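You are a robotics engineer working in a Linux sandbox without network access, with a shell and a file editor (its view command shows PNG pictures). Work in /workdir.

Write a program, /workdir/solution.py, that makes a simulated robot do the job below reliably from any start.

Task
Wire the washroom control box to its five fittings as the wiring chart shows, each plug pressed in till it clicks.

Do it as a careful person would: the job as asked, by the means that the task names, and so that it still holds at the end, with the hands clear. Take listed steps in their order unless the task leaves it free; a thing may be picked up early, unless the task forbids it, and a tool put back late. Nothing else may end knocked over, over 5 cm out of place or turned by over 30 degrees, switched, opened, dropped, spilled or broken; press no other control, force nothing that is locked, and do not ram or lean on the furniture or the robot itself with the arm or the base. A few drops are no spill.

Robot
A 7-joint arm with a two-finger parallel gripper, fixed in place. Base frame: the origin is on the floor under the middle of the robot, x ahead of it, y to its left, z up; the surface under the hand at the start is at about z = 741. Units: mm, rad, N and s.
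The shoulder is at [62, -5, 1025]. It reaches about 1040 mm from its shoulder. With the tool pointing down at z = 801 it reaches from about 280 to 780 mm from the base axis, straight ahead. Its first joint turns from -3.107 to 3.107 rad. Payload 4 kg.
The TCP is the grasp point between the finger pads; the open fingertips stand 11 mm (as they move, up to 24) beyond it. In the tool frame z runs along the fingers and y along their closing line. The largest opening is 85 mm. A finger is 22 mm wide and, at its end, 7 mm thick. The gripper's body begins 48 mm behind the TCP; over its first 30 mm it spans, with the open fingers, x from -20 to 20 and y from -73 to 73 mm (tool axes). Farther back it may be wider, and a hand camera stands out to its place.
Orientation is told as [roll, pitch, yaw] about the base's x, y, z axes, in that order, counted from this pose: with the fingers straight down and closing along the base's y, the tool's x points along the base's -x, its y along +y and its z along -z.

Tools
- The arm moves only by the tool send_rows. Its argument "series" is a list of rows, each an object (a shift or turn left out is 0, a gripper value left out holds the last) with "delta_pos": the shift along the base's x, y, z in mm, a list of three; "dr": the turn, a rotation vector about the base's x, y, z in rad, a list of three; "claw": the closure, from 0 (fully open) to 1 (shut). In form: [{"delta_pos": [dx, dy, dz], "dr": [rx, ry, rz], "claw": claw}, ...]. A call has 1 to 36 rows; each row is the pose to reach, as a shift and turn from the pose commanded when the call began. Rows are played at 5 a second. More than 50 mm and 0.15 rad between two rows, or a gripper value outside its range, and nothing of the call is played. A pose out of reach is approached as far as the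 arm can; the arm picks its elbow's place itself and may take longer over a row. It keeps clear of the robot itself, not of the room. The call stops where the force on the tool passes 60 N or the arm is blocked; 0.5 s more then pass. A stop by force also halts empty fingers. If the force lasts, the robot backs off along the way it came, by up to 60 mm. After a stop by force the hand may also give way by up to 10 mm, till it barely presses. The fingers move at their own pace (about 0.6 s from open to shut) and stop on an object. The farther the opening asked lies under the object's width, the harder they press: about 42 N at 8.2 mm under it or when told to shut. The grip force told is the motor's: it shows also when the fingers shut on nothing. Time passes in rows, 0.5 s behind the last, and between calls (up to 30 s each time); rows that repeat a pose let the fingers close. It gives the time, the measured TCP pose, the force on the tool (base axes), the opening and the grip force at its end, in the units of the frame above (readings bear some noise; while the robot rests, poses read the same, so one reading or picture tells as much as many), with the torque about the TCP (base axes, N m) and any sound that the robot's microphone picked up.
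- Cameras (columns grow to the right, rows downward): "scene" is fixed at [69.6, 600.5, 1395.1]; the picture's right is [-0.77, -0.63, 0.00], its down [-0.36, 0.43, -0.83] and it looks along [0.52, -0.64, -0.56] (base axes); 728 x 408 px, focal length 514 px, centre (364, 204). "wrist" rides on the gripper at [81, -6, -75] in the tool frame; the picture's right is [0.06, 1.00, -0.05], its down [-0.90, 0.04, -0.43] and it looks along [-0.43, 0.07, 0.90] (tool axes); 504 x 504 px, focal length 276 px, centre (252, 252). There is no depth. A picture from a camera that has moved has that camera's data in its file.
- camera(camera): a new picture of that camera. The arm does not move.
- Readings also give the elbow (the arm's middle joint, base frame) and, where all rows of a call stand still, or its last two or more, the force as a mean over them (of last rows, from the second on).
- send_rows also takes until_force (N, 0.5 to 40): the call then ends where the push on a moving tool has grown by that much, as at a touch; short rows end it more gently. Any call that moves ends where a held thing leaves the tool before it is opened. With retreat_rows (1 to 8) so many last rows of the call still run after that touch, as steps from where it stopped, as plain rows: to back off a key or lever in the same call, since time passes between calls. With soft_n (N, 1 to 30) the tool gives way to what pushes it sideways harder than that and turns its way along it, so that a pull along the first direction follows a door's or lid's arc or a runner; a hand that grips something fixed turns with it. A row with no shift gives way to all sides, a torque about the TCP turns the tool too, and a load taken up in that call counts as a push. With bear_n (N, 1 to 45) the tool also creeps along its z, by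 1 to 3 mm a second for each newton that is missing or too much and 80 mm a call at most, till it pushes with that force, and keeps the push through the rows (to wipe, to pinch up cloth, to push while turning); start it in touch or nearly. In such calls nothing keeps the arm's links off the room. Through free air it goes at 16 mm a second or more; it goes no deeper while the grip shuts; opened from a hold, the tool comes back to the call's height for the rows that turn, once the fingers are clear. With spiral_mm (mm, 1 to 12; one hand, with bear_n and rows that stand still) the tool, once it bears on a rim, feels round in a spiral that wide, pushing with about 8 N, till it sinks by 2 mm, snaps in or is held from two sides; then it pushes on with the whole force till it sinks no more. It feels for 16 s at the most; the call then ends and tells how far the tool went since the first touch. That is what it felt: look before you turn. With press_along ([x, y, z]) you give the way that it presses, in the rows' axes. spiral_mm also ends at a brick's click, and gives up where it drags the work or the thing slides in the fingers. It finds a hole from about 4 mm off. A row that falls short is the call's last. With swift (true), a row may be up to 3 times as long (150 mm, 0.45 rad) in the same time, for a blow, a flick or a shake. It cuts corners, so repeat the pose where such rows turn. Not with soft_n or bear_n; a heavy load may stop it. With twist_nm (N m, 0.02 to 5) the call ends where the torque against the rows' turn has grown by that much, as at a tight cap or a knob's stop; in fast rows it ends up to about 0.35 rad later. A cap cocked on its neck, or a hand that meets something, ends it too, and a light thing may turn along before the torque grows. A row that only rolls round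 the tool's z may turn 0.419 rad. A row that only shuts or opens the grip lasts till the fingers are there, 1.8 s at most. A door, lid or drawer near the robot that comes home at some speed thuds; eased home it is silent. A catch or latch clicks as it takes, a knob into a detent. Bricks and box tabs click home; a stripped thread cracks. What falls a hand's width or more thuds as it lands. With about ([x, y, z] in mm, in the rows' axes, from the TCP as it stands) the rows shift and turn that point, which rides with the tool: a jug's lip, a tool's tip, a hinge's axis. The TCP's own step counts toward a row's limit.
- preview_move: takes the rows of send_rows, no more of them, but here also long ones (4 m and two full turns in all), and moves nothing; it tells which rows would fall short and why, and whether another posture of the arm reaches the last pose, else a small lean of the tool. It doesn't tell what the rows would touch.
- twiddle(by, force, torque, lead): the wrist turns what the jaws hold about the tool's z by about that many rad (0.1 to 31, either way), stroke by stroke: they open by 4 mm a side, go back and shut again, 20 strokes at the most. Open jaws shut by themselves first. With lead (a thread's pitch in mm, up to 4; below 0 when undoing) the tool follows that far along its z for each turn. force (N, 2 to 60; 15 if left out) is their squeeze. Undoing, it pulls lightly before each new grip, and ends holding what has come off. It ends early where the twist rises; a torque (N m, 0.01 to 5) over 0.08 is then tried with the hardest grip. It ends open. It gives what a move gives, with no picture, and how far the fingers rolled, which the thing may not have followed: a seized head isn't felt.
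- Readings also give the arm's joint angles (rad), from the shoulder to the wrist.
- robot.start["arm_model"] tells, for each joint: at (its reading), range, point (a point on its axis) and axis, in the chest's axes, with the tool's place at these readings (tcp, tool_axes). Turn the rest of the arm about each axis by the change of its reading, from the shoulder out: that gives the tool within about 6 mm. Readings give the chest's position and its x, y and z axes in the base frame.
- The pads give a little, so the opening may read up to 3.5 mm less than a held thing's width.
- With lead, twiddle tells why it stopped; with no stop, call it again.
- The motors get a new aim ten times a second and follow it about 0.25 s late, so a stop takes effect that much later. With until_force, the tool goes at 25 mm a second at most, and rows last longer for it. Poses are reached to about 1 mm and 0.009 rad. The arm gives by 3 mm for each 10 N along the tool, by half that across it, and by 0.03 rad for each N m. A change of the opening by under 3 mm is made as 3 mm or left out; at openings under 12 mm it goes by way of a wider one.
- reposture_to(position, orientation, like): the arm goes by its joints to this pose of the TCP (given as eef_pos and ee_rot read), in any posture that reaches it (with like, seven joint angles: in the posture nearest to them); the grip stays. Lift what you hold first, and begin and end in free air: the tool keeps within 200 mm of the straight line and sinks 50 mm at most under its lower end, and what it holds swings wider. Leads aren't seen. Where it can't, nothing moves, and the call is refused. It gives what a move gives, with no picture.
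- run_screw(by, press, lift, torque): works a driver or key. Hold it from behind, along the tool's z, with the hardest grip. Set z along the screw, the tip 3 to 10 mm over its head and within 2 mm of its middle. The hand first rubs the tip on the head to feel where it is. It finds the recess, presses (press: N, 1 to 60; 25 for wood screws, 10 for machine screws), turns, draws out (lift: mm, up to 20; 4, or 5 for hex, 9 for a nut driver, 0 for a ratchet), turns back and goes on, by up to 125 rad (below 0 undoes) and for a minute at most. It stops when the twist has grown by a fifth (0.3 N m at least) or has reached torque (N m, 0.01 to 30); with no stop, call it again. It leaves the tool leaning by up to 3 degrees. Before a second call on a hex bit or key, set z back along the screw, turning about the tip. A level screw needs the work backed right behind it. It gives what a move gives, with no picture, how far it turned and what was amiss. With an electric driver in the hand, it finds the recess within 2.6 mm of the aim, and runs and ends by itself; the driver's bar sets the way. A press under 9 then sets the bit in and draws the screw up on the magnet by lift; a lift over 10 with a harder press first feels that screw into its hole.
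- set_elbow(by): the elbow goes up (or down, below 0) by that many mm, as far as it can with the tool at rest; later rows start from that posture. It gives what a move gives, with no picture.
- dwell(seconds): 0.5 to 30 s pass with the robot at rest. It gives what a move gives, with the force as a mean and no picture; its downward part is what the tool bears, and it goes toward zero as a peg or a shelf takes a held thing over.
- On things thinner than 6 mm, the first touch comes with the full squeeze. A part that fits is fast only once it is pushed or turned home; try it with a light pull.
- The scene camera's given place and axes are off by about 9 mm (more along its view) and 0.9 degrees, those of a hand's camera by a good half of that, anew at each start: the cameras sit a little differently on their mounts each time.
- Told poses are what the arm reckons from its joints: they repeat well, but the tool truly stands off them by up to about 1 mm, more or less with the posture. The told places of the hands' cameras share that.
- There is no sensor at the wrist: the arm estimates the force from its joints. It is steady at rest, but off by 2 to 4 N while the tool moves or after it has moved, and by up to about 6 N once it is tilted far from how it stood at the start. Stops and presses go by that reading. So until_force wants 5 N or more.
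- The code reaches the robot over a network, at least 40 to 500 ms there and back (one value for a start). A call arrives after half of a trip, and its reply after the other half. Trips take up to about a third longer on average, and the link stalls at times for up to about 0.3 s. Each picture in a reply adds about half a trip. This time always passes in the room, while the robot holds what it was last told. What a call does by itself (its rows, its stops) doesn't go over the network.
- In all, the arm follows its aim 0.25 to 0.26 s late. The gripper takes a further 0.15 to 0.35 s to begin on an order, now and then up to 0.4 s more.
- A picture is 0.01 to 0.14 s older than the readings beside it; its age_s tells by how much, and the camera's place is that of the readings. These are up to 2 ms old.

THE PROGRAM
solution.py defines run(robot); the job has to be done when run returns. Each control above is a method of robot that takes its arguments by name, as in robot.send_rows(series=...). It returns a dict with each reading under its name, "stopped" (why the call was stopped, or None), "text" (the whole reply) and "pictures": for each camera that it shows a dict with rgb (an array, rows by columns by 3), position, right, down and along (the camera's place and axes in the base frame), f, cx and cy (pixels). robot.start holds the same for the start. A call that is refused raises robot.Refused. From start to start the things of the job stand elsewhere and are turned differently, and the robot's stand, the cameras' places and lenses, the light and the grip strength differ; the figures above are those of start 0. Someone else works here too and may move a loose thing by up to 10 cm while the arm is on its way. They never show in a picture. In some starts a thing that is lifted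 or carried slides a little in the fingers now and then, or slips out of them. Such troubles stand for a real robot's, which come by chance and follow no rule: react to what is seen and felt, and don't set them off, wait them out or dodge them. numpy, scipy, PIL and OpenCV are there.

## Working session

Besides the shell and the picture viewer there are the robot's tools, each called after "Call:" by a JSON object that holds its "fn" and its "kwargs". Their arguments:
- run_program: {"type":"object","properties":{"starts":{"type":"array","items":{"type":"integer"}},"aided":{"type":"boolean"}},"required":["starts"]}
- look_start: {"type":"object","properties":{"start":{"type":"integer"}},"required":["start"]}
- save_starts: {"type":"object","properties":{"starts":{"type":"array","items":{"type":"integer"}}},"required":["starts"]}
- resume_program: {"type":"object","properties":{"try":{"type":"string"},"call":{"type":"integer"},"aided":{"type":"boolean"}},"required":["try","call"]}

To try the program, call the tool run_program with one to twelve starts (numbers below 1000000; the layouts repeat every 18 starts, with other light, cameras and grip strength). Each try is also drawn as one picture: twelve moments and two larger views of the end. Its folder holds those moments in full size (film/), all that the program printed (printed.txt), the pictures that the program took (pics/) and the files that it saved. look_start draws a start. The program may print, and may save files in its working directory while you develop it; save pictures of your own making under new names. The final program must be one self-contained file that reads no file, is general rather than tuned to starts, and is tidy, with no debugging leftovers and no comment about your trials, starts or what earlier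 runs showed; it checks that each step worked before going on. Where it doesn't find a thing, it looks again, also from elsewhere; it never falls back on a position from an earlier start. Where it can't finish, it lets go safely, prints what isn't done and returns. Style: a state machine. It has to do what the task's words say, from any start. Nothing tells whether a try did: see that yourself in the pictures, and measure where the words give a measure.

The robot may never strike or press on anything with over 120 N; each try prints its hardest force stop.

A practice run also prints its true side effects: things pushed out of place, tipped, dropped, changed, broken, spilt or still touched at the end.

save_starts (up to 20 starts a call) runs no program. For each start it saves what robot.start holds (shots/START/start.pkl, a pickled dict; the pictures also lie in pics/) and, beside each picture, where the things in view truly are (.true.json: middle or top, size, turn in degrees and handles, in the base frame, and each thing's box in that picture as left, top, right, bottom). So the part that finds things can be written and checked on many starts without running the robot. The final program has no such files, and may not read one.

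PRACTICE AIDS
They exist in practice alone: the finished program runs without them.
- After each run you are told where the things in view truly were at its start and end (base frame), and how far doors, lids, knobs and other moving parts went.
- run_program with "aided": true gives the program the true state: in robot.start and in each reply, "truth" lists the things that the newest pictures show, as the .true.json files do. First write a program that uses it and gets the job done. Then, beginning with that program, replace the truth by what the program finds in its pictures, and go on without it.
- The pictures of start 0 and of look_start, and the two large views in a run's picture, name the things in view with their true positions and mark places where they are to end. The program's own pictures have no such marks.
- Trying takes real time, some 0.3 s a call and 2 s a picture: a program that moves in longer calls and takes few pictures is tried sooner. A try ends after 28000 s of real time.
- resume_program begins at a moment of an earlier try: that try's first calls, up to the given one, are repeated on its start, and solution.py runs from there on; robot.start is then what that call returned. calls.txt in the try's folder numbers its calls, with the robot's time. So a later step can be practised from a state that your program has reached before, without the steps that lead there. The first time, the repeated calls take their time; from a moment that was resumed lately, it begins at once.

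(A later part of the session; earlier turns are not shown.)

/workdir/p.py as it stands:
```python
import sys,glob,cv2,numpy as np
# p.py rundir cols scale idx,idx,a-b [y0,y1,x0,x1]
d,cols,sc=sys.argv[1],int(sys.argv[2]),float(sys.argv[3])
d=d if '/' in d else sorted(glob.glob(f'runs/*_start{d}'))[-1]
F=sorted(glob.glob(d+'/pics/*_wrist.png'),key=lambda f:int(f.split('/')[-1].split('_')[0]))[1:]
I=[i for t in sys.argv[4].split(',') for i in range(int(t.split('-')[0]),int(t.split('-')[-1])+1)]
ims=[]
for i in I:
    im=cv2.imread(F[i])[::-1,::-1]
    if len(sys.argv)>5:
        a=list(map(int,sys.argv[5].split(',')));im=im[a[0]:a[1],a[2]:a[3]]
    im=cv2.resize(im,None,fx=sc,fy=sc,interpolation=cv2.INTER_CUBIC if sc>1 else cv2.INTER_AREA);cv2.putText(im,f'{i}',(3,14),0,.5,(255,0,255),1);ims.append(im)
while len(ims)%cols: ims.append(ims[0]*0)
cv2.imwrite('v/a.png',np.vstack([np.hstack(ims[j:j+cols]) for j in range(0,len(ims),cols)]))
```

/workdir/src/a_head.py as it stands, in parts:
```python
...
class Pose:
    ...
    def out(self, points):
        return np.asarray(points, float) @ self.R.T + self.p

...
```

```bash
cd /workdir && cat > dg.py <<'EOF'
import sys,glob,re
for d in sorted(glob.glob(f'runs/{sys.argv[1]}_start*')):
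    s='';cur=None
    for l in open(d+'/out.txt'):
        m=re.match(r'(\d+)s #(\d+)-\d+ cpu \d+ (\w+)>(\w+) ?(.*)',l)
        if not m:
            if 'Traceback' in l: s+=' CRASH'
            if 'refused' in l: s+='r'
            if 'left the' in l or 'held thing' in l: s+='!'
            if 'thud' in l: s+='THUD'
            if "'until_force': 9" in l: s+='^'
            if 'bear_n' in l: s+='s'
            if "'until_force': 38" in l: s+='p'
            if re.match(r' +\. (rows|swing) \{\}',l): s+='?'
            continue
        t,i,a,b,x=m.groups()
        if a=='choose' and b=='INSPECT':
            k=x.split()[0]
            if k!=cur: s+=f' {k[:3]}{k[-1]}#{i}:';cur=k
        elif a=='inspect' and b!='PICK': s+='i'
        elif a=='pick': s+={'CARRY':'','LAY_DOWN':'L'}.get(b,'x')
        elif a=='carry': s+={'INSERT':'','LAY_DOWN':'c'}.get(b,'D')
        elif a=='insert': s+={'RELEASE':'+','LAY_DOWN':'J'}.get(b,'D')
        elif a=='check': s+=' CHECK'
        elif a not in('inspect','release','lay_down','finish','choose') and b=='FINISH': s+=' FAIL '+a
    print(d[5:],t+'s',s)
EOF
python3 dg.py 013; cat runs/013_*/out.txt | grep "socket seen" | awk '{print $4,$5,$6,$7}' | tr -d '[]' | awk '{printf "%s,%s ", $2,$3}' | cut -c1-900; echo; cat runs/013_*/out.txt | grep "in hand" | awk '{printf "%s/%s ", $4,$NF}'
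```

```text
013_start1 1425s  yel7#17:s+ yel8#23:s+ bla5#33:sp+ bla1#43:s+ red3#53:s+ red0#63:Ls+ gre4#77:s+ gre2#87:sp+ blu6#97:^c^LxLxL!^Lsp+ blu9#143:xsp+ CHECK
013_start10 1688s  red3#18:s+ red0#24:sssJsssJs+ bla5#46:sp+ bla1#56:sp+ yel8#66:s+ yel7#76:^c^LL^L^LL^^c^xLL^L^L^L gre4#136:s+ gre2#146:sp+ blu6#156:s+ blu9#165:s+ CHECK
013_start13 997s  red3#17:s+ red0#23:s+ bla1#33:sp+ bla5#43:sp+ yel7#53:s+ yel8#63:s+ gre4#73:s+ gre2#83:sp+ blu6#93:Ls+ blu9#107:sp+ CHECK
013_start14 1145s  red3#17:s+ red0#23:sp+ bla1#33:s+ bla5#43:sp+ gre4#53:s+ gre2#63:s+ yel7#73:s+ yel8#83:s+ blu6#93:s+ blu9#103:LxLxLLs+ CHECK
013_start2 1023s  red3#17:sp+ red0#23:s+ bla5#33:s+ bla1#43:s+ yel8#53:sp+ yel7#63:s+ gre4#73:sp+ gre2#83:sp+ blu6#93:Ls+ blu9#107:Lsp+ CHECK
013_start3 947s  red3#17:s+ red0#23:s+ bla1#33:sp+ bla5#43:s+ yel7#53:s+ yel8#63:sp+ gre4#73:sp+ gre2#83:s+ blu6#93:s+ blu9#103:Ls+ CHECK
013_start7 1127s  yel7#17:sp+ yel8#23:sp+ bla5#33:s+ bla1#43:s+ gre4#53:s+ gre2#63:sp+ blu6#73:rsp+ blu9#83:Ls+ red0#97:sp+ red3#107:xL^s+ CHECK
013_start9 1649s  bla1#17:s+ bla5#23:s+ yel7#33:sp+ yel8#43:s+ gre4#53:Lsp+ gre2#67:s+ blu6#77:sp+ blu9#87:s+ red0#97:LixLs+ red3#130:xL^iL^L^L^L^L^L^ CHECK
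0.3,0. 0.3,-0.4 0.3,0. 0.3,0.1 0.2,0.1 -0.2,0.2 0.5,-0.2 0.1,-0. 0.3,-0.2 0.4,-0.2 -0.4,-0. -0.6,-2. -1.,-2. -0.9,-2.1 -0.5,0.5 -0.4,-1. 0.,-0. -0.5,-0.1 -0.3,-0. -0.2,0. 0.7,-0.2 0.1,-0. -0.,-0.3 0.,0.3 -0.1,0.3 -0.2,-0. -0.1,0. 0.2,0.1 0.2,-0. -0.3,-0.1 -0.2,-0.1 -0.2,0.1 , , , -0.3,0. , -0.5,0.1 -0.3,-0. , 0.2,0.5 -0.,0.1 -0.1,0.3 0.,0.3 -0.2,0.2 -0.1,0.2 -0.2,0.2 -0.2,0.2 0.1,0.2 -0.1,0.2 -0.,0.3 0.,0.2 -0.1,0.2 0.3,0.5 0.,0.1 0.1,-0. 0.1,0.2 0.,0.1 0.1,-0. 0.1,0.2 -0.1,0.2 -0.,-0.1 -0.1,-0.3 -0.1,-0.2 0.,0.2 -0.1,-0.1 -0.1,-0.1 0.1,0.4 , 0.1,-0.1 -0.1,-0.3 , , , , , , , , , 

-0.8/0.89 -0.5/1.0 -1.1/1.0 -0.3/0.91 -2.5/0.91 -0.4/1.0 -0.3/0.89 -0.5/0.89 -0.0/0.89 -1.2/0.9 -1.1/0.88 -0.9/0.89 -0.5/0.9 -1.0/0.88 1.4/0.91 -1.1/0.87 -1.1/0.92 -0.1/0.77 -0.9/0.87 -1.7/0.89 -1.3/0.7 -0.3/1.0 0.3/1.0 0.4/0.91 -0.2/0.99 -0.0/1.0 -0.0/1.0 0.4/0.88 -0.5/0.87 0.1/0.93 -0.0/0.96 -0.2/0.9 -0.2/0.92 2.5/0.83 -0.1/0.95 0.1/0.9 -0.5/0.9 -0.9/0.91 -0.5/0.92 -0.6/0.92 1.1/0.82 -0.9/0.96 -0.1/1.0 -0.1/0.98 2.5/0.84 0.1/1.0 0.0/1.0 -0.2/0.94 0.1/0.93 0.0/0.99 0.0/1.0 0.4/1.0 0.4/1.0 0.9/0.92 0.1/0.98 -0.1/1.0 0.2/0.99 0.3/0.87 -0.2/0.88 0.0/0.96 0.4/0.98 0.3/0.99 -0.5/0.99 0.1/0.99 -0.2/0.77 -0.6/0.9 -0.1/0.89 0.4/0.91 -0.2/0.91 -0.2/0.94 0.9/0.93 -0.1/0.72 0.1/0.96 0.1/0.92 -0.2/0.94 -0.1/0.91 0.1/0.91 0.0/0.91 -0.6/0.92 -0.1/0.91 
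```

```bash
cd /workdir && cat > o.sh <<'EOF'
# o.sh start fromPic toPic : log lines of the latest run of a start
d=$(ls -d runs/*_start$1 | tail -1)
awk -v a=$2 -v b=$3 '/^[0-9]+s #/{split(substr($2,2),q,"-");n=q[2]} n>=a && n<=b' $d/out.txt | sed -e 's/ cpu [0-9]*//' -e "s/{'until_force': /u/" -e "s/{'bear_n': /b/" -e 's/the force on the tool c[a-z]*//' -e 's/  */ /g' -e 's/None//g' -e 's/rows //' | cut -c1-${4:-190}
EOF
sh o.sh 10 28 40; sh o.sh 10 80 90; python3 p.py 10 4 .92 67,77,78,81,84,86,129,167
```

```text
163s #24-28 choose>INSPECT red->0 [-80.1 156.5 4.4] yaw 6 slope 2.0 roll 4
183s #28-31 inspect>PICK [-82.7 156.9 8.4] yaw 4 slope 0.0 roll -12 | true-est [-1.6 1.9 0.4] yaw 6.0 slope 0 GRASP True open 27 at [-1. 0.5 -2.4] lean 0.25 turn 0.0
197s #31-32 pick>CARRY open 14.9 | true-est [-0.9 2. 0.4] yaw 6.0 slope 0
 : in hand -0.9 [ 0.2 -1.4 -0.8] 0.89
207s #32-33 carry>INSERT | true-est [ 0.3 -0. 1.4] yaw -4.0 slope 2
 : socket seen [ 0. -0.6 -2. ]
 . u7} t 214.2 F [ 1.9 -3.3 0.8] open 14.9  row 8: [-0.5 1. -0.6]
 . b28} t 231.5 F [-9.5 -0.6 5.9] open 14.9  [ 1.3 1. -0.7]
 . u7} t 237.6 F [-0.5 -1.5 2.7] open 14.9  row 7: [-1.4 1. -0.4]
 . b28} t 254.9 F [-8.1 -2.4 3.6] open 14.9  [2. 1. 0.1]
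 . u7} t 261.4 F [-0.1 -2.5 0.4] open 14.9  row 9: [-0.3 0.9 -1. ]
 . b28} t 278.7 F [-9. 0. 3.3] open 14.9  [ 1.2 0.8 -0.9]
283s #33-34 insert>LAY_DOWN 
292s #34-34 lay_down>INSPECT red->0 [-93.7 314.9 7.5] yaw -6 slope 1.1 roll 1
308s #34-37 inspect>PICK [-91.8 308.2 8.3] yaw 46 slope -4.4 roll 0 | true-est [-0.9 2.7 1.1] yaw 46.0 slope -4 GRASP True open 25 at [-1. 0. -2.4] lean 0.17 turn 0.0
319s #37-38 pick>CARRY open 14.9 | true-est [0.6 2.8 1.1] yaw 46.0 slope -4
 : in hand -0.5 [ 0. -1.6 -0.5] 0.9
324s #38-39 carry>INSERT | true-est [-0.1 0. 0.7] yaw -4.0 slope 2
 : socket seen [ 0. -1. -2.]
 . u7} t 331.0 F [ 1.1 -0.9 -1.2] open 14.9  row 7: [-0.2 0.8 -0.6]
 . b28} t 348.3 F [-6.8 1.9 1.9] open 14.9  [ 1.3 0.7 -0.5]
 . u7} t 354.1 F [-1.4 -1.7 2.2] open 14.9  row 7: [-1.4 0.6 -0.4]
 . b28} t 371.5 F [-6. 2.6 1.7] open 14.9  [ 1.2 0.7 -0.2]
 . u7} t 377.5 F [-0.8 0. 1.8] open 14.9  row 7: [-1.8 0.4 -0.7]
 . b28} t 394.8 F [-7.5 5.9 -1.3] open 14.9  [ 1.1 0.6 -1.1]
399s #39-40 insert>LAY_DOWN 
409s #40-40 lay_down>INSPECT red->0 [-92.4 351.7 11.2] yaw -6 slope 0.5 roll 1
717s #76-80 choose>INSPECT yellow->7 [-121.5 14.1 10.7] yaw -34 slope -14.3 roll 4
731s #80-83 inspect>PICK [-122.5 15. 10.9] yaw -36 slope -14.9 roll -8 | true-est [-3.7 0.2 2.7] yaw -33.0 slope -14 GRASP True open 26 at [-1. 0.3 -2.4] lean 0.02 turn 0.0
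747s #83-84 pick>CARRY open 14.9 | true-est [-3.7 0.9 2.7] yaw -33.0 slope -14
 . u9} t 754.3 F [ 2.8 1.2 -1.1] open 14.9  row 16: 
754s #84-84 carry>LAY_DOWN 
 . u9} t 756.6 F [4.6 2.3 0.1] open 14.9  row 4: 
 . u8} t 760.9 F [1.6 0. 1.8] open 14.9  row 16: 
764s #84-84 lay_down>INSPECT yellow->7 [-106.9 -65.9 16. ] yaw -15 slope 0.9 roll 2
782s #84-87 inspect>PICK [-103.1 -31.5 9.2] yaw -18 slope -2.1 roll -17 | true-est [-2.5 2.3 0.8] yaw -16.0 slope -2 GRASP False open 15 at [-52.4 -5.5 -12.8] lean 0.01 turn 0.6
796s #87-88 pick>LAY_DOWN open 3.2 | true-est [-2.5 2.3 0.8] yaw -16.0 slope -2
808s #88-88 lay_down>INSPECT yellow->7 [-107.4 -76.9 14.9] yaw -18 slope 0.5 roll 0
```

View /workdir/v/a.png

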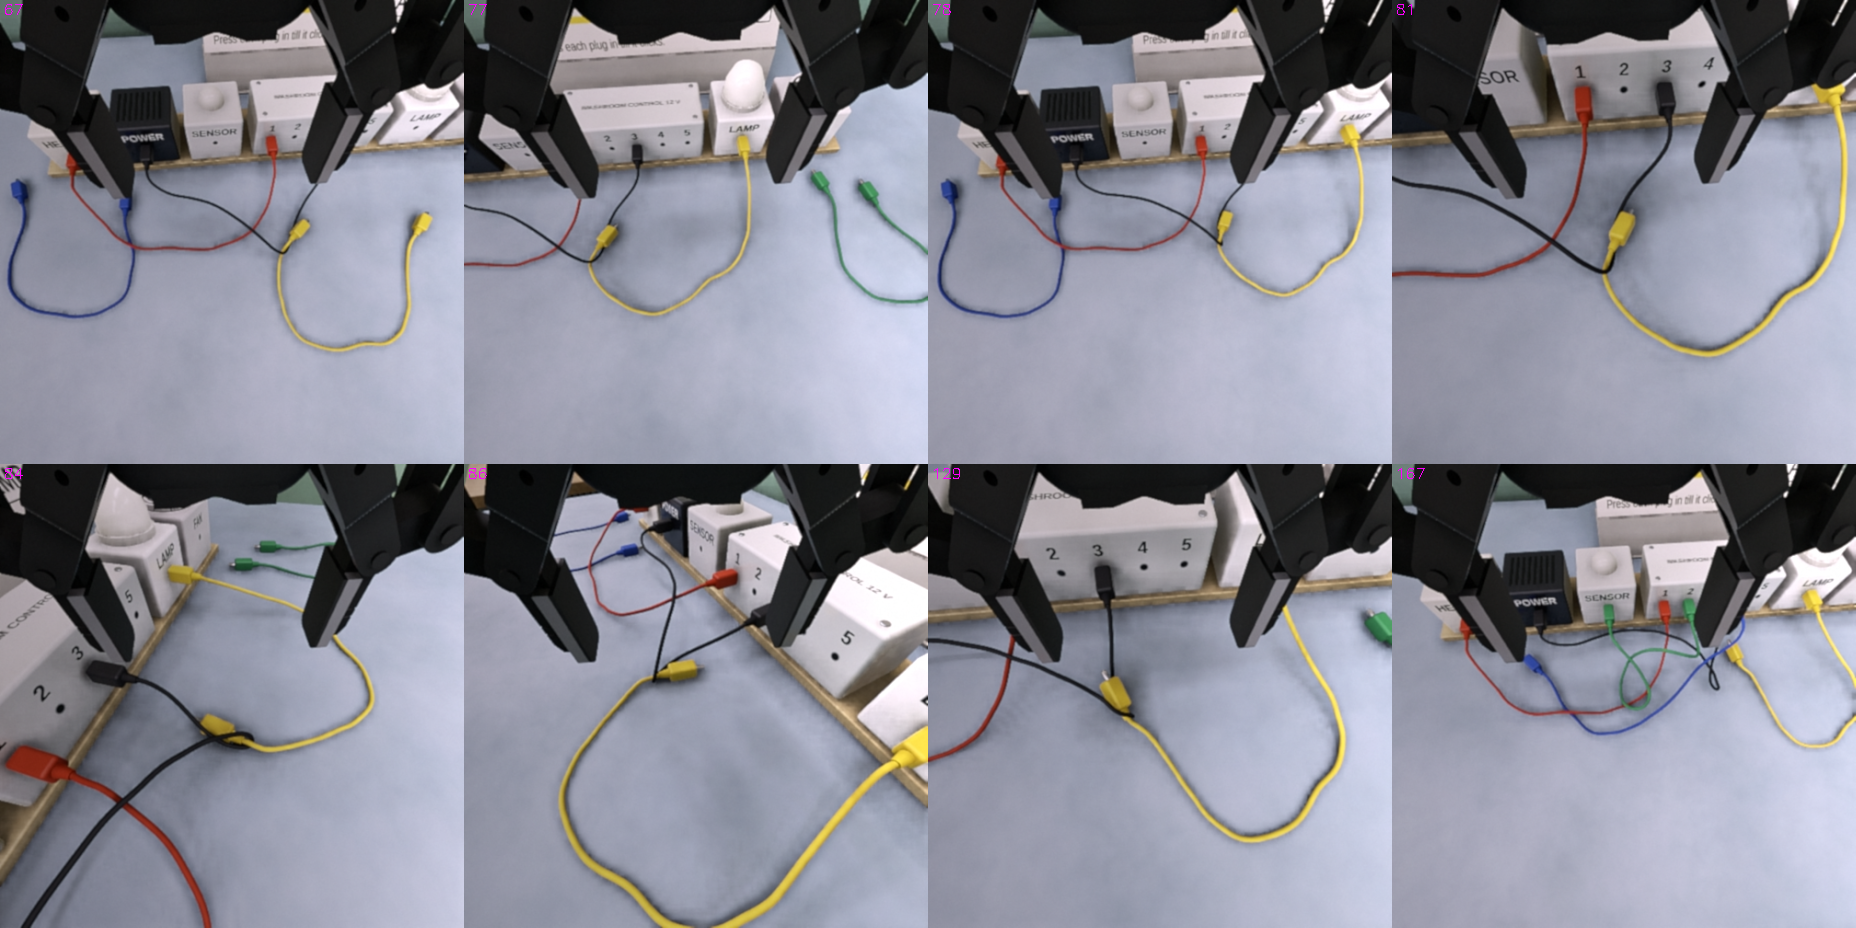

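```bash
cd /workdir && wc -l src/*.py dev.py && cat src/j_job.py
```

```text
   70 src/a_head.py
  132 src/b_arm.py
  100 src/c_cam.py
  137 src/d_sock.py
  235 src/f_plug.py
   86 src/g_chart.py
  107 src/h_bench.py
  146 src/i_plan.py
  363 src/j_job.py
   49 dev.py
 1425 total

# ---------------------------------------------------------------- the job

class State(enum.Enum):
    FIND_SOCKETS = enum.auto()
    READ_CHART = enum.auto()
    FEEL_TABLE = enum.auto()
    CHOOSE = enum.auto()
    INSPECT = enum.auto()
    PICK = enum.auto()
    CARRY = enum.auto()
    INSERT = enum.auto()
    RELEASE = enum.auto()
    LAY_DOWN = enum.auto()
    CHECK = enum.auto()
    FINISH = enum.auto()
    DONE = enum.auto()


class Job:
    """The state machine. Each state is the method of its name, which returns the next state."""

    TRIES = 14          # for each lead
    NOSE_UP = 0.035     # pushing bends the hand nose down by about as much

    def __init__(self, robot):
        self.robot = robot
        self.arm = Arm(robot)
        self.camera = Camera(robot, self.arm)
        self.bench = self.pilot = None
        self.labels = []                        # the lettering above each socket
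        self.wiring = {}                        # colour: its two sockets
        self.tries = collections.Counter()      # colour: how often it has been gone for
        self.widths = []                        # of the plugs gripped so far
        self.misses = []                        # tool poses of grasps that came to nothing
        self.overview, self.closeups = [], []
        self.plug = self.socket = self.grasp = None
        self.held = None                        # the plug's pose in the tool frame

    def run(self):
        state = State.FIND_SOCKETS
        while state is not State.DONE:
            state = getattr(self, state.name.lower())()

    # -------- getting to know the bench

    def views_from(self, poses):
        return [self.camera.shoot() for pose in poses if self.arm.swing(pose)]

    def find_sockets(self):
        """Finds the ten sockets from afar, then measures them, and the camera, from near by."""
        aimed, views = self.camera.aimed, []
        for ahead, aside in ((715, 80), (715, 220), (680, -80), (820, 60)):
            views += self.views_from(
                aimed(np.array([ahead, aside + y, 790.0]), 0, dip, distance) for y, dip, distance in
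                ((-210, 0.95, 400), (-210, 0.6, 300), (0, 0.6, 300), (210, 0.6, 300), (210, 0.95, 400)))
            row = find_socket_row(views, np.arange(720, 860, 2.0))
            if row is None or len(sockets := list_sockets(views, row)) < 10:
                continue
            views += self.views_from(
                aimed(sockets[k], rotvec(row.R)[2] + turn, dip, 230) for k, turn, dip in
                ((1, 0, 0.55), (2, -0.6, 0.7), (5, -0.6, 0.45), (5, 0, 0.78), (5, 0.6, 0.45),
                 (7, 0.6, 0.7), (8, 0, 0.55)))
            sockets, sightings = calibrate(self.camera, views, row, sockets)
            row = row_frame(sockets)
            if sightings.min() >= 2 and np.abs(row.into(sockets)[:, [0, 2]]).max() < 3:
                self.bench = Bench(sockets)
                self.pilot = Pilot(self.arm, self.camera, self.bench)
                self.labels = [socket_label(views, row, socket) for socket in sockets]
                return State.READ_CHART
        return State.FINISH

    def read_chart(self):
        for aside, distance in ((0, 440), (-90, 400), (90, 400), (0, 360), (0, 520)):
            middle = self.bench.row.out([230, aside - 20, 230])
            for scene in self.pilot.look(middle, [(0, dip, distance) for dip in (0.5, 0.58, 0.66)]):
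                self.wiring = read_chart(scene, self.labels) or {}
                if self.wiring:
                    return State.FEEL_TABLE
        return State.FINISH

    def survey(self, back=120, turn=0.0):
        """Takes new pictures of all the table in front of the board."""
        frame = self.bench.frame
        sweep = np.linspace(-330, 330, 4) * (1 if frame.into(self.arm.pose.p)[1] < 0 else -1)
        choices = [(turn, 1.2, 350), (turn, 1.05, 380), (0, 1.35, 350), (0, 0.9, 420)]
        self.overview = [scene for y in sweep for scene in self.pilot.look(frame.out([-back, y, 0]), choices)]

    def feel_table(self):
        """Touches a bare spot with the fingertips to learn the table's height."""
        self.survey()
        places, room = free_places(self.overview, self.bench)
        merit = np.minimum(room, 45) - 0.05 * np.linalg.norm(places - self.bench.frame.out([-130, 0, 0]), axis=1)
        self.arm.grip(15)
        for place in places[np.argsort(-merit)[:60:20]]:
            down = jaws_at(Pose(place, self.bench.row.R), 0, 0, 0.25, 0, 15)
            if self.pilot.travel(down.shifted(18 * UP)) and self.arm.move(down.shifted(-15 * UP), step=1, until_force=6):
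                self.bench.table = self.arm.pose.out([11, 0, tip_reach(15)])[2]
                return State.CHOOSE
        return State.FINISH

    # -------- one plug

    def wanted(self):
        """For each lead that is not done, its empty sockets."""
        empty = {colour: [k for k in sockets if k not in self.bench.seated] for colour, sockets in self.wiring.items()}
        return {colour: sockets for colour, sockets in empty.items() if sockets}

    def loose_plugs(self, scenes, colour, around=None):
        found = find_plugs(scenes, colour, self.bench.frame, self.bench.half, around)
        homes = [self.bench.home(k).p for k in self.bench.seated]
        return [plug for _, plug in found if all(np.linalg.norm(plug.pose.p - home) > 20 for home in homes)]

    def choose(self):
        """Looks over the table and settles which plug goes into which socket next."""
        wanted = {colour: sockets for colour, sockets in self.wanted().items() if self.tries[colour] < self.TRIES}
        if not wanted:
            return State.CHECK
        for outlook in ((120, 0.0), (60, 0.5), (230, -0.5)):
            if not self.overview:
                self.survey(*outlook)
            loose = {colour: plugs[:len(sockets)] for colour, sockets in wanted.items()
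                     if (plugs := self.loose_plugs(self.overview, colour))}
            if loose:
                rank = {colour: (self.tries[colour] // 10, len(wanted[colour])) for colour in loose}
                first = {colour: plugs for colour, plugs in loose.items() if rank[colour] == min(rank.values())}
                colour = choose_lead(first, wanted, self.overview, self.bench)
                self.plug, self.socket = choose_end(loose[colour], wanted[colour], self.overview, self.bench)
                return State.INSPECT
            self.overview = []
        self.tries.update(dict.fromkeys(wanted, self.TRIES // 2))
        return State.CHECK

    def start_over(self):
        self.overview = []
        return State.CHOOSE

    def measure_plug(self, guess):
        """Fits the plug to the close-ups and tells if they show it. One that seems to lie
        level, or to rest on the table, is taken to do so."""
        likeness, plug = settle_plug(guess, self.closeups)
        axes = pointing(plug.yaw, plug.slope * (abs(plug.slope) > 0.03)) @ rot([plug.roll * (abs(plug.roll) > 0.12), 0, 0])
        self.plug = Plug(plug.colour, Pose(plug.pose.p, axes), self.bench.half)
        gap = plug.pose.p[2] - self.plug.extent(UP) - self.bench.table
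        if gap < 3:
            self.plug = self.plug.at(self.plug.pose.shifted(-gap * UP))
        return likeness > 0.55

    def plan_grasp(self):
        """The best grasp that the arm can make and that has not just failed, or None."""
        def repeats(tool):
            return sum(np.linalg.norm(tool.p - miss.p) < 12 and abs(tool.R[:, 1] @ miss.R[:, 1]) > 0.95
                       for miss in self.misses)

        upright = Pose(self.plug.pose.p, pointing(self.plug.yaw, self.plug.slope))
        ranked = rank_grasps(self.plug, self.closeups, self.bench)
        for _, grasp in sorted(ranked, key=lambda pair: pair[0] + 10 * repeats(pair[1].tool)):
            at_socket = self.bench.home(self.socket) @ upright.inverse() @ grasp.tool
            if (self.pilot.allows(grasp.tool, grasp.opening, 3)
                    and self.pilot.allows(self.hover(grasp.tool), grasp.opening)
                    and self.pilot.allows(self.pilot.raised(grasp.tool, 150), grasp.opening)
                    and not (grasp.for_socket and self.arm.joints_for(at_socket.shifted(12 * self.bench.row.R[:, 0])) is None)):
                return grasp
        return None

    @staticmethod
    def hover(tool):
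        return tool.shifted(-50 * tool.R[:, 2])

    def inspect(self):
        """Looks at the plug from three sides and plans how to take it."""
        colour, place = self.plug.colour, self.plug.pose.p
        self.tries[colour] += 1
        self.closeups = []
        for side in (-1, 0, 1):
            angles = ((1.2, 0.95), (0.8, 0.9), (0.5, 0.8)) if side else ((0, 1.25), (0, 1.1), (0, 0.9), (0, 0.7))
            self.closeups += self.pilot.look(place, [(side * turn, dip, distance) for turn, dip in angles
                                                     for distance in (215, 250, 290)])
        plugs = self.loose_plugs(self.closeups, colour, place)[:len(self.wanted()[colour])]
        guess = min(plugs, key=lambda plug: np.linalg.norm(plug.pose.p - place), default=self.plug)
        if len(self.closeups) < 2 or not self.measure_plug(guess):
            return self.start_over()
        self.grasp = self.plan_grasp()
        return State.PICK if self.grasp else self.start_over()

    def pick(self):
        """Makes sure that the plug is still there, goes down, grips and checks the grip."""
        arm, grasp = self.arm, self.grasp
        arm.grip(grasp.opening)
        if not self.pilot.travel(self.hover(grasp.tool)):
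            self.misses.append(grasp.tool)
            return self.start_over()
        scene, before = Scene(self.camera.shoot(), self.bench.frame), self.plug
        if before.likeness(scene)[0] < min(before.likeness(earlier)[0] for earlier in self.closeups) - 0.35:
            return self.start_over()
        self.closeups.append(scene)
        self.plug = plug = before.fitted([scene], LYING, 2.0) if grasp.for_socket else before
        upright = Pose([*plug.pose.p[:2], before.pose.p[2]], pointing(plug.yaw, before.slope))
        target = upright @ Pose(before.pose.p, pointing(before.yaw, before.slope)).inverse() @ grasp.tool
        arm.aim = arm.pose
        arm.move(target, step=4, until_force=8)
        if np.linalg.norm(arm.pose.p - target.p) < 2.5:
            arm.grip(0)
            self.held = Pose(arm.pose.into(upright.p), target.R.T @ upright.R)
            if not grasp.for_socket and arm.opening > 1:
                return State.LAY_DOWN
            if grasp.for_socket and 2 * plug.half - 1.5 < arm.opening < 2 * plug.extent(target.R[:, 1]) + 1.5:
                self.held.p[1] = 0.0
                if abs(before.roll) < 0.1:
                    self.widths.append(arm.opening)
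                    self.bench.half = np.median(self.widths) / 2
                return State.CARRY
            arm.grip(grasp.opening)
        self.misses.append(grasp.tool)
        arm.move(self.hover(target), step=10)
        return self.start_over()

    def holding(self, plug_pose):
        """The tool's pose that puts the held plug at this pose."""
        return plug_pose @ self.held.inverse()

    def tow(self, *targets):
        """Moves with a lead in the hand and stops if it snags. Tells if the hand got there."""
        poses = self.arm.path(targets, step=12)
        for first in range(0, len(poses), 24):
            if self.arm.play(poses[first:first + 24], until_force=9):
                return False
            joints = self.arm.joints_for(self.arm.aim)
            if (joints is not None and abs(joints[2] - self.arm.joints[2]) > 0.4
                    and self.arm.aim.p[2] > self.bench.table + 60):
                self.arm.swing(self.arm.aim)
        return True

    def plug_sits_well(self):
        """Looks at the plug in the hand. A small shift up or down is taken into account."""
        scene = Scene(self.camera.shoot(), self.bench.frame, margin=0)
        meant = scene.tool @ self.held
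        found = self.plug.at(meant @ Pose(np.zeros(3), rot([0.6 * self.plug.roll, 0, 0])))
        found = found.fitted([scene], (1.0, 0.5, 1.5, 0.02 + abs(self.plug.roll), 0.02, 0.02, 0.03), 4.0)
        drop = meant.into(found.pose.out([Plug.PIN * found.half, 0, 0]))[2]
        self.held = self.held @ Pose([0, 0, drop], np.eye(3))
        NOTE('in hand', round(drop, 1), meant.into(found.pose.p), round(found.likeness(scene)[0], 2))
        return found.likeness(scene)[0] > 0.6 and abs(drop) < 4

    def lost_plug(self):
        self.arm.grip(30)
        return self.start_over()

    def carry(self):
        """Lifts the plug over the other leads and brings it in front of its socket."""
        arm, row = self.arm, self.bench.row
        x, y, _ = row.into(self.plug.pose.p)
        clear = arm.aim.shifted(row.out([min(x, -100), y, 35]) - self.plug.pose.p)
        before = self.holding(self.bench.entering(self.socket, -85, self.NOSE_UP)).shifted(35 * UP)
        arrived = self.tow(arm.aim.shifted(-30 * arm.aim.R[:, 2]), clear, before)
        if arm.opening < self.bench.half:
            return self.lost_plug()
        return State.INSERT if arrived and self.plug_sits_well() else State.LAY_DOWN

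    def tip(self):
        return (self.arm.pose @ self.held).out([Plug.PIN * self.bench.half, 0, 0])

    def depth(self):
        return (self.tip() - self.bench.sockets[self.socket]) @ self.bench.row.R[:, 0]

    def clicked(self):
        return "snap" in (self.arm.reading.get("heard") or "")

    def push(self, force):
        self.arm.move(self.arm.aim.shifted(self.bench.row.R @ [22, 0, 4]), step=1.5, until_force=force)
        return self.clicked()

    def insert(self):
        """Feels for the socket and presses till the plug clicks; where it jams, at other slopes."""
        arm, axis = self.arm, self.bench.row.R[:, 0]

        def at(depth, slope=0.0):
            return self.holding(self.bench.entering(self.socket, depth, self.NOSE_UP + slope))

        arm.move(at(-28).shifted(30 * UP), at(-22), step=15, rest=1)
        seen = spot_socket(self.camera.shoot(), self.bench.row, self.bench.sockets[self.socket], 4.0)
        NOTE('socket seen', seen is not None and (seen - self.bench.sockets[self.socket]) @ self.bench.row.R)
        for slope in (0.0, 0.09, -0.09):
            arm.aim = arm.pose
            arm.move(at(-6, slope), step=5, until_force=8)
            arm.move(at(14, slope), step=1.5, until_force=7)
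            home = self.clicked()
            if not home:
                arm.play([arm.aim] * 3, bear_n=28, spiral_mm=3, press_along=axis.tolist(),
                         about=(self.tip() - arm.pose.p).tolist())
                home = self.clicked() or (self.depth() > 2 and self.push(38))
            if home:
                return State.RELEASE
            arm.move(arm.aim.shifted(-30 * axis), step=4)
            if arm.opening < self.bench.half:
                return self.lost_plug()
        arm.move(at(-60).shifted(35 * UP), step=15)
        return State.LAY_DOWN

    def release(self):
        arm, axis = self.arm, self.bench.row.R[:, 0]
        if arm.force @ axis > -12:
            self.push(15)
        arm.move(arm.aim.shifted(0.15 * (arm.force @ axis) * axis))
        arm.grip(2 * self.bench.half + 9)
        arm.move(arm.aim.shifted(70 * UP - 16 * axis), step=20)
        self.bench.seated.add(self.socket)
        self.misses = []
        return self.start_over()

    def lay_down(self):
        """Lays the held plug on bare table, pointing at the board, to take it anew from there."""
        arm, bench = self.arm, self.bench
        now = self.plug.at(arm.pose @ self.held)
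        places, room = free_places(self.overview + self.closeups, bench)
        merit = (np.minimum(room, 26) - 0.07 * np.linalg.norm(places - now.pose.p, axis=1)
                 - 0.03 * np.linalg.norm(places - bench.entering(self.socket, -110).p, axis=1))
        for mate in bench.sockets[list(bench.seated.intersection(self.wiring[now.colour]))]:
            merit -= 0.3 * np.maximum(np.linalg.norm(places - mate, axis=1) - 340, 0)
        turn = wrap(bench.yaw - now.yaw)
        turn -= np.clip(turn, -0.7, 0.7)
        goals = (Pose(place + (bench.half + 1) * UP, rot((now.yaw + share * turn) * UP))
                 for share in (1, 0.7, 0.4, 0) for place in places[np.argsort(-merit)[:60:3]])
        down = next((tool for tool in map(self.holding, goals) if self.pilot.allows(tool, 30, 10)
                     and abs(arm.joints_for(tool)[6] - arm.joints[6]) < 2.9), arm.aim)
        tips = down.out(box_corners((-11, -8, tip_reach(0)), (11, 8, 0)))
        down = down.shifted(UP * max(bench.table + 2 - tips[:, 2].min(), 0))
        self.tow(self.pilot.raised(arm.aim, 55), self.pilot.raised(arm.aim, 85), down.shifted(60 * UP))
        arm.move(arm.aim.shifted(UP * (down.p[2] - arm.aim.p[2])), step=4, until_force=8)
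        self.plug = self.plug.at(arm.pose @ self.held)
        arm.grip(max(arm.opening + 10, 20))
        arm.move(self.hover(arm.aim), step=15)
        self.misses.append(self.grasp.tool)
        return State.INSPECT if self.tries[now.colour] < self.TRIES else self.start_over()

    # -------- the end

    def check(self):
        """Looks at every socket that took a plug. One that has lost it is wired again."""
        for colour, socket in sorted(((colour, k) for colour, sockets in self.wiring.items()
                                      for k in sockets if k in self.bench.seated), key=lambda pair: pair[1]):
            home = Plug(colour, self.bench.home(socket), self.bench.half)
            scenes = self.pilot.look(home.pose.p, [(0, dip, 220) for dip in (1.15, 1.0, 0.85, 0.7)])
            if scenes and home.fitted(scenes, (2, 1, 0.3, 0.05, 0.03, 0.03, 0.05)).likeness(scenes[0])[0] < 0.4:
                self.bench.seated.remove(socket)
        unfinished = any(self.tries[colour] < self.TRIES for colour in self.wanted())
        return self.start_over() if unfinished else State.FINISH

    def finish(self):
        if self.bench is None:
            print("Not done: the sockets were not found, so nothing is wired.")
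            return State.DONE
        self.pilot.open_wide()
        self.pilot.stand_back()
        if not self.wiring:
            print("Not done: the wiring chart could not be read, so nothing is wired.")
        for colour, sockets in self.wanted().items():
            print(f"Not done: {len(sockets)} of the {colour} lead's plugs could not be plugged in.")
        return State.DONE


def run(robot):
    Job(robot).run()
```

```bash
cd /workdir && cat src/i_plan.py src/h_bench.py
```

```text
# ---------------------------------------------------------------- planning

Grasp = collections.namedtuple("Grasp", "tool opening for_socket")


def trace_cord(plug, scenes, table):
    """Frames along the plug's cord from the boot on, with x pointing back to the plug."""
    images = [cv2.GaussianBlur(scene.strength[plug.colour], (0, 0), 1.5) for scene in scenes]
    point, yaw, slope = plug.pose.out([-Plug.PIN * plug.half, 0, 0]), plug.yaw, plug.slope
    turns = np.array(list(itertools.product(np.linspace(-0.6, 0.6, 17), np.linspace(-0.4, 0.4, 9))))
    frames = []
    for _ in range(14):
        yaws, slopes = (turns + [yaw, 0.8 * slope]).T
        ways = np.c_[np.cos(yaws) * np.cos(slopes), np.sin(yaws) * np.cos(slopes), np.sin(slopes)]
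        ahead = point - ways[:, None] * np.array([4.0, 8.0, 12.0])[:, None]
        ahead[..., 2] = np.maximum(ahead[..., 2], table + 2.3)
        support = np.mean([scene.read(image, ahead) for scene, image in zip(scenes, images)], axis=(0, 2))
        best = np.argmax(support - 0.3 * np.sum(turns ** 2, axis=1))
        if support[best] < 0.3:
            break
        point, yaw, slope = ahead[best, 1], yaws[best], slopes[best]
        frames.append(Pose(point, rot(yaw * UP)))
    return frames


def clutter(plug, scenes, middle, table):
    """Points on a 2 mm lattice around `middle` that leads take up, but for the plug's body,
    and for each whether it has the plug's colour."""
    steps = np.arange(-36, 37, 2.0)
    points = np.stack(np.meshgrid(middle[0] + steps, middle[1] + steps, table + np.arange(3, 56, 2.0)), -1)
    points = points.reshape(-1, 3)
    for scene in scenes:
        points = points[(scene.has("any", points) > 0.7) | ~scene.shows(points)]
    votes = np.zeros((len(COLOURS), len(points)))
    for scene in scenes:
        eye = scene.pose.p
        seen = np.array([scene.has(colour, points) > 0.7 for colour in COLOURS]) & scene.shows(points)
        on_plug = plug.hides(points, eye, 1.5) & seen[COLOURS.index(plug.colour)]
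        before = np.linalg.norm(points - eye, axis=1) < np.linalg.norm(plug.pose.p - eye)
        votes += np.where(on_plug, -9.0 * before, seen)
    taken = votes.max(axis=0) >= max(2, len(scenes) - 1)
    return points[taken], votes.argmax(axis=0)[taken] == COLOURS.index(plug.colour)


def jaws_at(frame, along, turn, lean, depth, opening):
    """The tool's pose with the fingertips' middle at `along` on the frame's x axis and their
    lowest corner `depth` under it, when they have shut to `opening`."""
    axes = tool_axes(turn, lean)
    tips = np.array([along, 0, 11 * abs(np.sin(lean)) - depth])
    return frame @ Pose(tips - axes[:, 2] * tip_reach(opening), axes)


def obstruction(tool, opening, width, points, own):
    """How much of the clutter is in the way of the fingers or would end up between them."""
    x, y, z = tool.into(points).T
    y, above = np.abs(y), tip_reach(opening) - z
    swept = (np.abs(x) < 12) & (above > -0.5) & (y < opening / 2 + np.clip(7 + 0.35 * above, 7, 14))
    return np.sum(swept & ~(own & (y < width / 2 + 2.5)))


def rank_grasps(plug, scenes, bench):
    """Ways to take the plug as (cost, grasp) pairs: square on its body, to plug it in, or
    askew or by its cord, to lay it somewhere better."""
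    width, height = 2 * plug.extent(heading(plug.yaw + np.pi / 2)), plug.pose.p[2] - bench.table
    level = Pose(plug.pose.p, rot(plug.yaw * UP))
    sloped = Pose(plug.pose.p, pointing(plug.yaw, plug.slope))
    around = clutter(plug, scenes, plug.pose.p, bench.table)
    ranked = []

    def offer(cost, tool, opening, thickness, for_socket, near):
        cost += 0.25 * obstruction(tool, opening, thickness, *near)
        ranked.append((cost, Grasp(tool, opening, for_socket)))

    for along, lean, depth, room in itertools.product((-1, -6, 3), (0.25, 0.37, 0.5), (5.2, 1.6), (10, 6)):
        cost = (0.3 * abs(along + 1) + 4 * (lean - 0.25) + 0.1 * (10 - room) + 12 * abs(plug.slope)
                + (depth < 5) * (4 * lean + 10 * abs(plug.roll)))
        offer(cost, jaws_at(sloped, along, 0, lean, depth, width), width + room, width, True, around)
    leans, flips = (0.25, 0.0, 0.5), (0, np.pi)
    for along, turn, flip, lean in itertools.product((0, -12, 14), (0, -0.5, 0.5, -0.9, 0.9), flips, leans):
        span = width * np.cos(turn) + 2 * width * abs(np.sin(turn))
        if not (along and turn):
            tool = jaws_at(level, along, turn + flip, lean, min(height - 5.5, 5), width)
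            offer(5 + 0.05 * abs(along) + 4 * abs(turn) + 0.3 * flip + abs(lean - 0.2), tool, span + 7, width, False, around)
    boot = Pose(plug.pose.out([-Plug.BODY[0] * plug.half - 13, 0, 0]), level.R)
    for k, frame in enumerate([boot] + trace_cord(plug, scenes, bench.table)[1::2]):
        near = clutter(plug, scenes, frame.p, bench.table)
        for flip, lean in itertools.product(flips, leans):
            tool = jaws_at(frame, 0, flip, lean, min(frame.p[2] - bench.table - 0.5, 7), 4)
            offer(6.5 + k + 0.3 * flip + 6 * lean, tool, 15, 6, False, near)
    return sorted(ranked, key=lambda pair: pair[0])


def free_places(scenes, bench):
    """Points of the table in front of the board, and how much bare table a plug that lay
    there, pointing at the board, would have around it."""
    frame = bench.frame
    local = grid(np.zeros(3), [0, 1, 0], [1, 0, 0], np.arange(-450, 450, 2.0), np.arange(-380, -30, 2.0))
    points = frame.out(local)
    distances = [np.linalg.norm(points - scene.pose.p, axis=2) + 9999 * ~scene.shows(points) for scene in scenes]
    taken = np.array([scene.has("any", points) > 0.2 for scene in scenes])
    bare = ~np.take_along_axis(taken, np.argmin(distances, axis=0)[None], 0)[0] & (np.min(distances, axis=0) < 999)
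    for socket in frame.into(bench.sockets[list(bench.seated)]):
        bare &= (np.abs(local[..., 1] - socket[1]) > 12) | (local[..., 0] < -110)
    room = ndimage.minimum_filter1d(2 * ndimage.distance_transform_edt(np.pad(bare, 1))[1:-1, 1:-1], 31, axis=0)
    return points[:-30:5, ::5].reshape(-1, 3), room[:-30:5, ::5].ravel()


def crowding(plug, scenes, colour):
    """The share of the plug's surroundings that a lead of this colour takes up."""
    scene = min(scenes, key=lambda scene: np.linalg.norm(scene.pose.p - plug.pose.p))
    points, normals = plug.outline(scene.pose.p)
    return scene.has(colour, points[:, None] + normals[:, None] * np.arange(3, 14, 2.0)[:, None]).mean()


def choose_lead(loose, wanted, scenes, bench):
    """The lead to begin with, so that wired cords come to lie on few plugs that still wait."""
    def harm(first, later):
        sockets = bench.frame.into(bench.sockets[wanted[first]])[:, 1]
        route = np.r_[sockets, [bench.frame.into(plug.pose.p)[1] for plug in loose[first]]]
        total = 4 * sum(crowding(plug, scenes, later) for plug in loose[first])
        for y in (bench.frame.into(plug.pose.p)[1] for plug in loose[later]):
            total += (np.exp(-((sockets - y) / 35) ** 2).sum() + 0.3 * (sockets.min() < y < sockets.max())
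                      + 0.5 * (route.min() < y < route.max()))
        return total

    harms = {pair: harm(*pair) for pair in itertools.permutations(loose, 2)}
    return min(itertools.permutations(loose),
               key=lambda order: sum(harms[pair] for pair in itertools.combinations(order, 2)))[0]


def choose_end(plugs, sockets, scenes, bench):
    """Which of a lead's loose plugs goes into which socket now, so that the other is
    neither dragged about nor covered."""
    def cost(plug, socket):
        goal = bench.sockets[socket]
        total = 3 * crowding(plug, scenes, "any") + np.linalg.norm(goal - plug.pose.p) / 1000
        for other in plugs:
            if other is not plug:
                here, there, target = bench.frame.into([plug.pose.p, other.pose.p, goal])[:, 1]
                total += (max(np.linalg.norm(goal - other.pose.p) - 400, 0) / 150
                          + np.exp(-((target - there) / 35) ** 2) + 0.6 * ((here - there) * (target - there) < 0))
        return total

    return min(itertools.product(plugs, sockets), key=lambda pair: cost(*pair))


# ---------------------------------------------------------------- moving about the bench

@functools.lru_cache(maxsize=None)
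def hand_points(opening):
    """Points all over the gripper, its camera and the wrist, in the tool frame."""
    boxes = [*gripper_boxes(opening), ((60, -34, -110), (115, 28, -62)),
             ((-62, -30, -120), (-40, 30, -80)), ((-42, -42, -260), (42, 42, -110))]
    return np.array([point for low, high in boxes for point in itertools.product(
        *(np.linspace(a, b, 2 + int((b - a) / 14)) for a, b in zip(low, high)))])


class Bench:
    """The table, the board with its sockets, and what is plugged into them."""

    def __init__(self, sockets):
        self.sockets = sockets
        self.row = row_frame(sockets)
        self.yaw = rotvec(self.row.R)[2]
        self.table = self.row.p[2] - 48.0   # until it has been felt
        self.half = 7.4                     # a plug's half width, until one has been gripped
        self.seated = set()

    @property
    def frame(self):
        return Pose([*self.row.p[:2], self.table], self.row.R)

    def entering(self, socket, depth, slope=0.0):
        """The pose of a plug whose tip is that deep in the socket."""
        return (Pose(self.sockets[socket], self.row.R) @ Pose([depth, 0, 0], rot([0, -slope, 0]))
                @ Pose([-Plug.PIN * self.half, 0, 0], np.eye(3)))

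    def home(self, socket):
        return self.entering(socket, (Plug.PIN - Plug.BODY[0]) * self.half)

    def clearance(self, tool, opening):
        """How far the hand keeps from the board, the chart behind it and the seated plugs."""
        local = self.frame.into(self.sockets)
        right, left, level = local[:, 1].min(), local[:, 1].max(), local[:, 2].mean()
        boxes = [((-15, right - 75, 0), (130, left + 75, 14)),
                 ((0, right - 50, 0), (130, left + 50, level + 42)),
                 ((14, right - 40, 0), (130, left + 40, level + 100)),
                 ((130, right, 0), (400, left, 400))]
        boxes += [(local[k] - [40, 8, 8], local[k] + [0, 8, 8]) for k in self.seated]
        low, high = np.transpose(boxes, (1, 0, 2))
        points = self.frame.into(tool.out(hand_points(round(opening))))[:, None]
        return np.linalg.norm(points - np.clip(points, low, high), axis=2).min()


class Pilot:
    """Takes the empty hand from place to place, over the board and the leads."""

    def __init__(self, arm, camera, bench):
        self.arm, self.camera, self.bench = arm, camera, bench

    def allows(self, tool, opening, margin=5.0):
        return self.bench.clearance(tool, opening) > margin and self.arm.joints_for(tool) is not None

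    def raised(self, tool, height):
        """The pose lifted to that height over the table, and drawn back a little."""
        rise = max(self.bench.table + height - tool.p[2], 0.0)
        return tool.shifted(rise * (UP - 0.2 * unit(tool.p * [1, 1, 0])))

    def swing_is_free(self, target):
        joints = self.arm.joints_for(target)
        if joints is None:
            return False
        way = [self.arm.kinematics.forward(q)[0] for q in np.linspace(self.arm.joints, joints, 16)]
        return all(tool.p[2] > self.bench.table + 85
                   and self.bench.clearance(tool, self.arm.opening) > 12 for tool in way)

    def travel(self, target):
        """Tells if the hand got there."""
        for height in (105, 150, 200, 270, 300):
            start, end = self.raised(self.arm.aim, height), self.raised(target, min(height, 270))
            if start.p[2] > self.arm.aim.p[2]:
                self.arm.move(start, step=25)
            if height == 300:
                self.stand_back()
            if self.swing_is_free(end) and self.arm.swing(end):
                return end.p[2] == target.p[2] or not self.arm.move(target, step=20, rest=1)
        return False

    def stand_back(self):
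        """Takes the working posture high over the table and well away from the board."""
        place = self.bench.frame.out([-230, 0, 300])
        self.arm.move(self.raised(self.arm.aim, 220), Pose(place, self.arm.aim.R), step=25)
        self.arm.swing(Pose(place, tool_axes(self.bench.yaw, 0.1)))

    def open_wide(self):
        if self.arm.opening < 80:
            for height in (105, 150, 200):
                if self.bench.clearance(self.raised(self.arm.aim, height), 85) > 12:
                    break
            self.arm.move(self.raised(self.arm.aim, height), step=25)
            self.arm.grip(85)

    def look(self, point, choices):
        """A scene of the point from the first of the (turn, dip, distance) choices that the
        arm can take, in a list that is empty if it can take none."""
        self.open_wide()
        for turn, dip, distance in choices:
            target = self.camera.aimed(point, self.bench.yaw + turn, dip, distance)
            if self.allows(target, 85, 18) and self.travel(target):
                return [Scene(self.camera.shoot(), self.bench.frame)]
        return []
```

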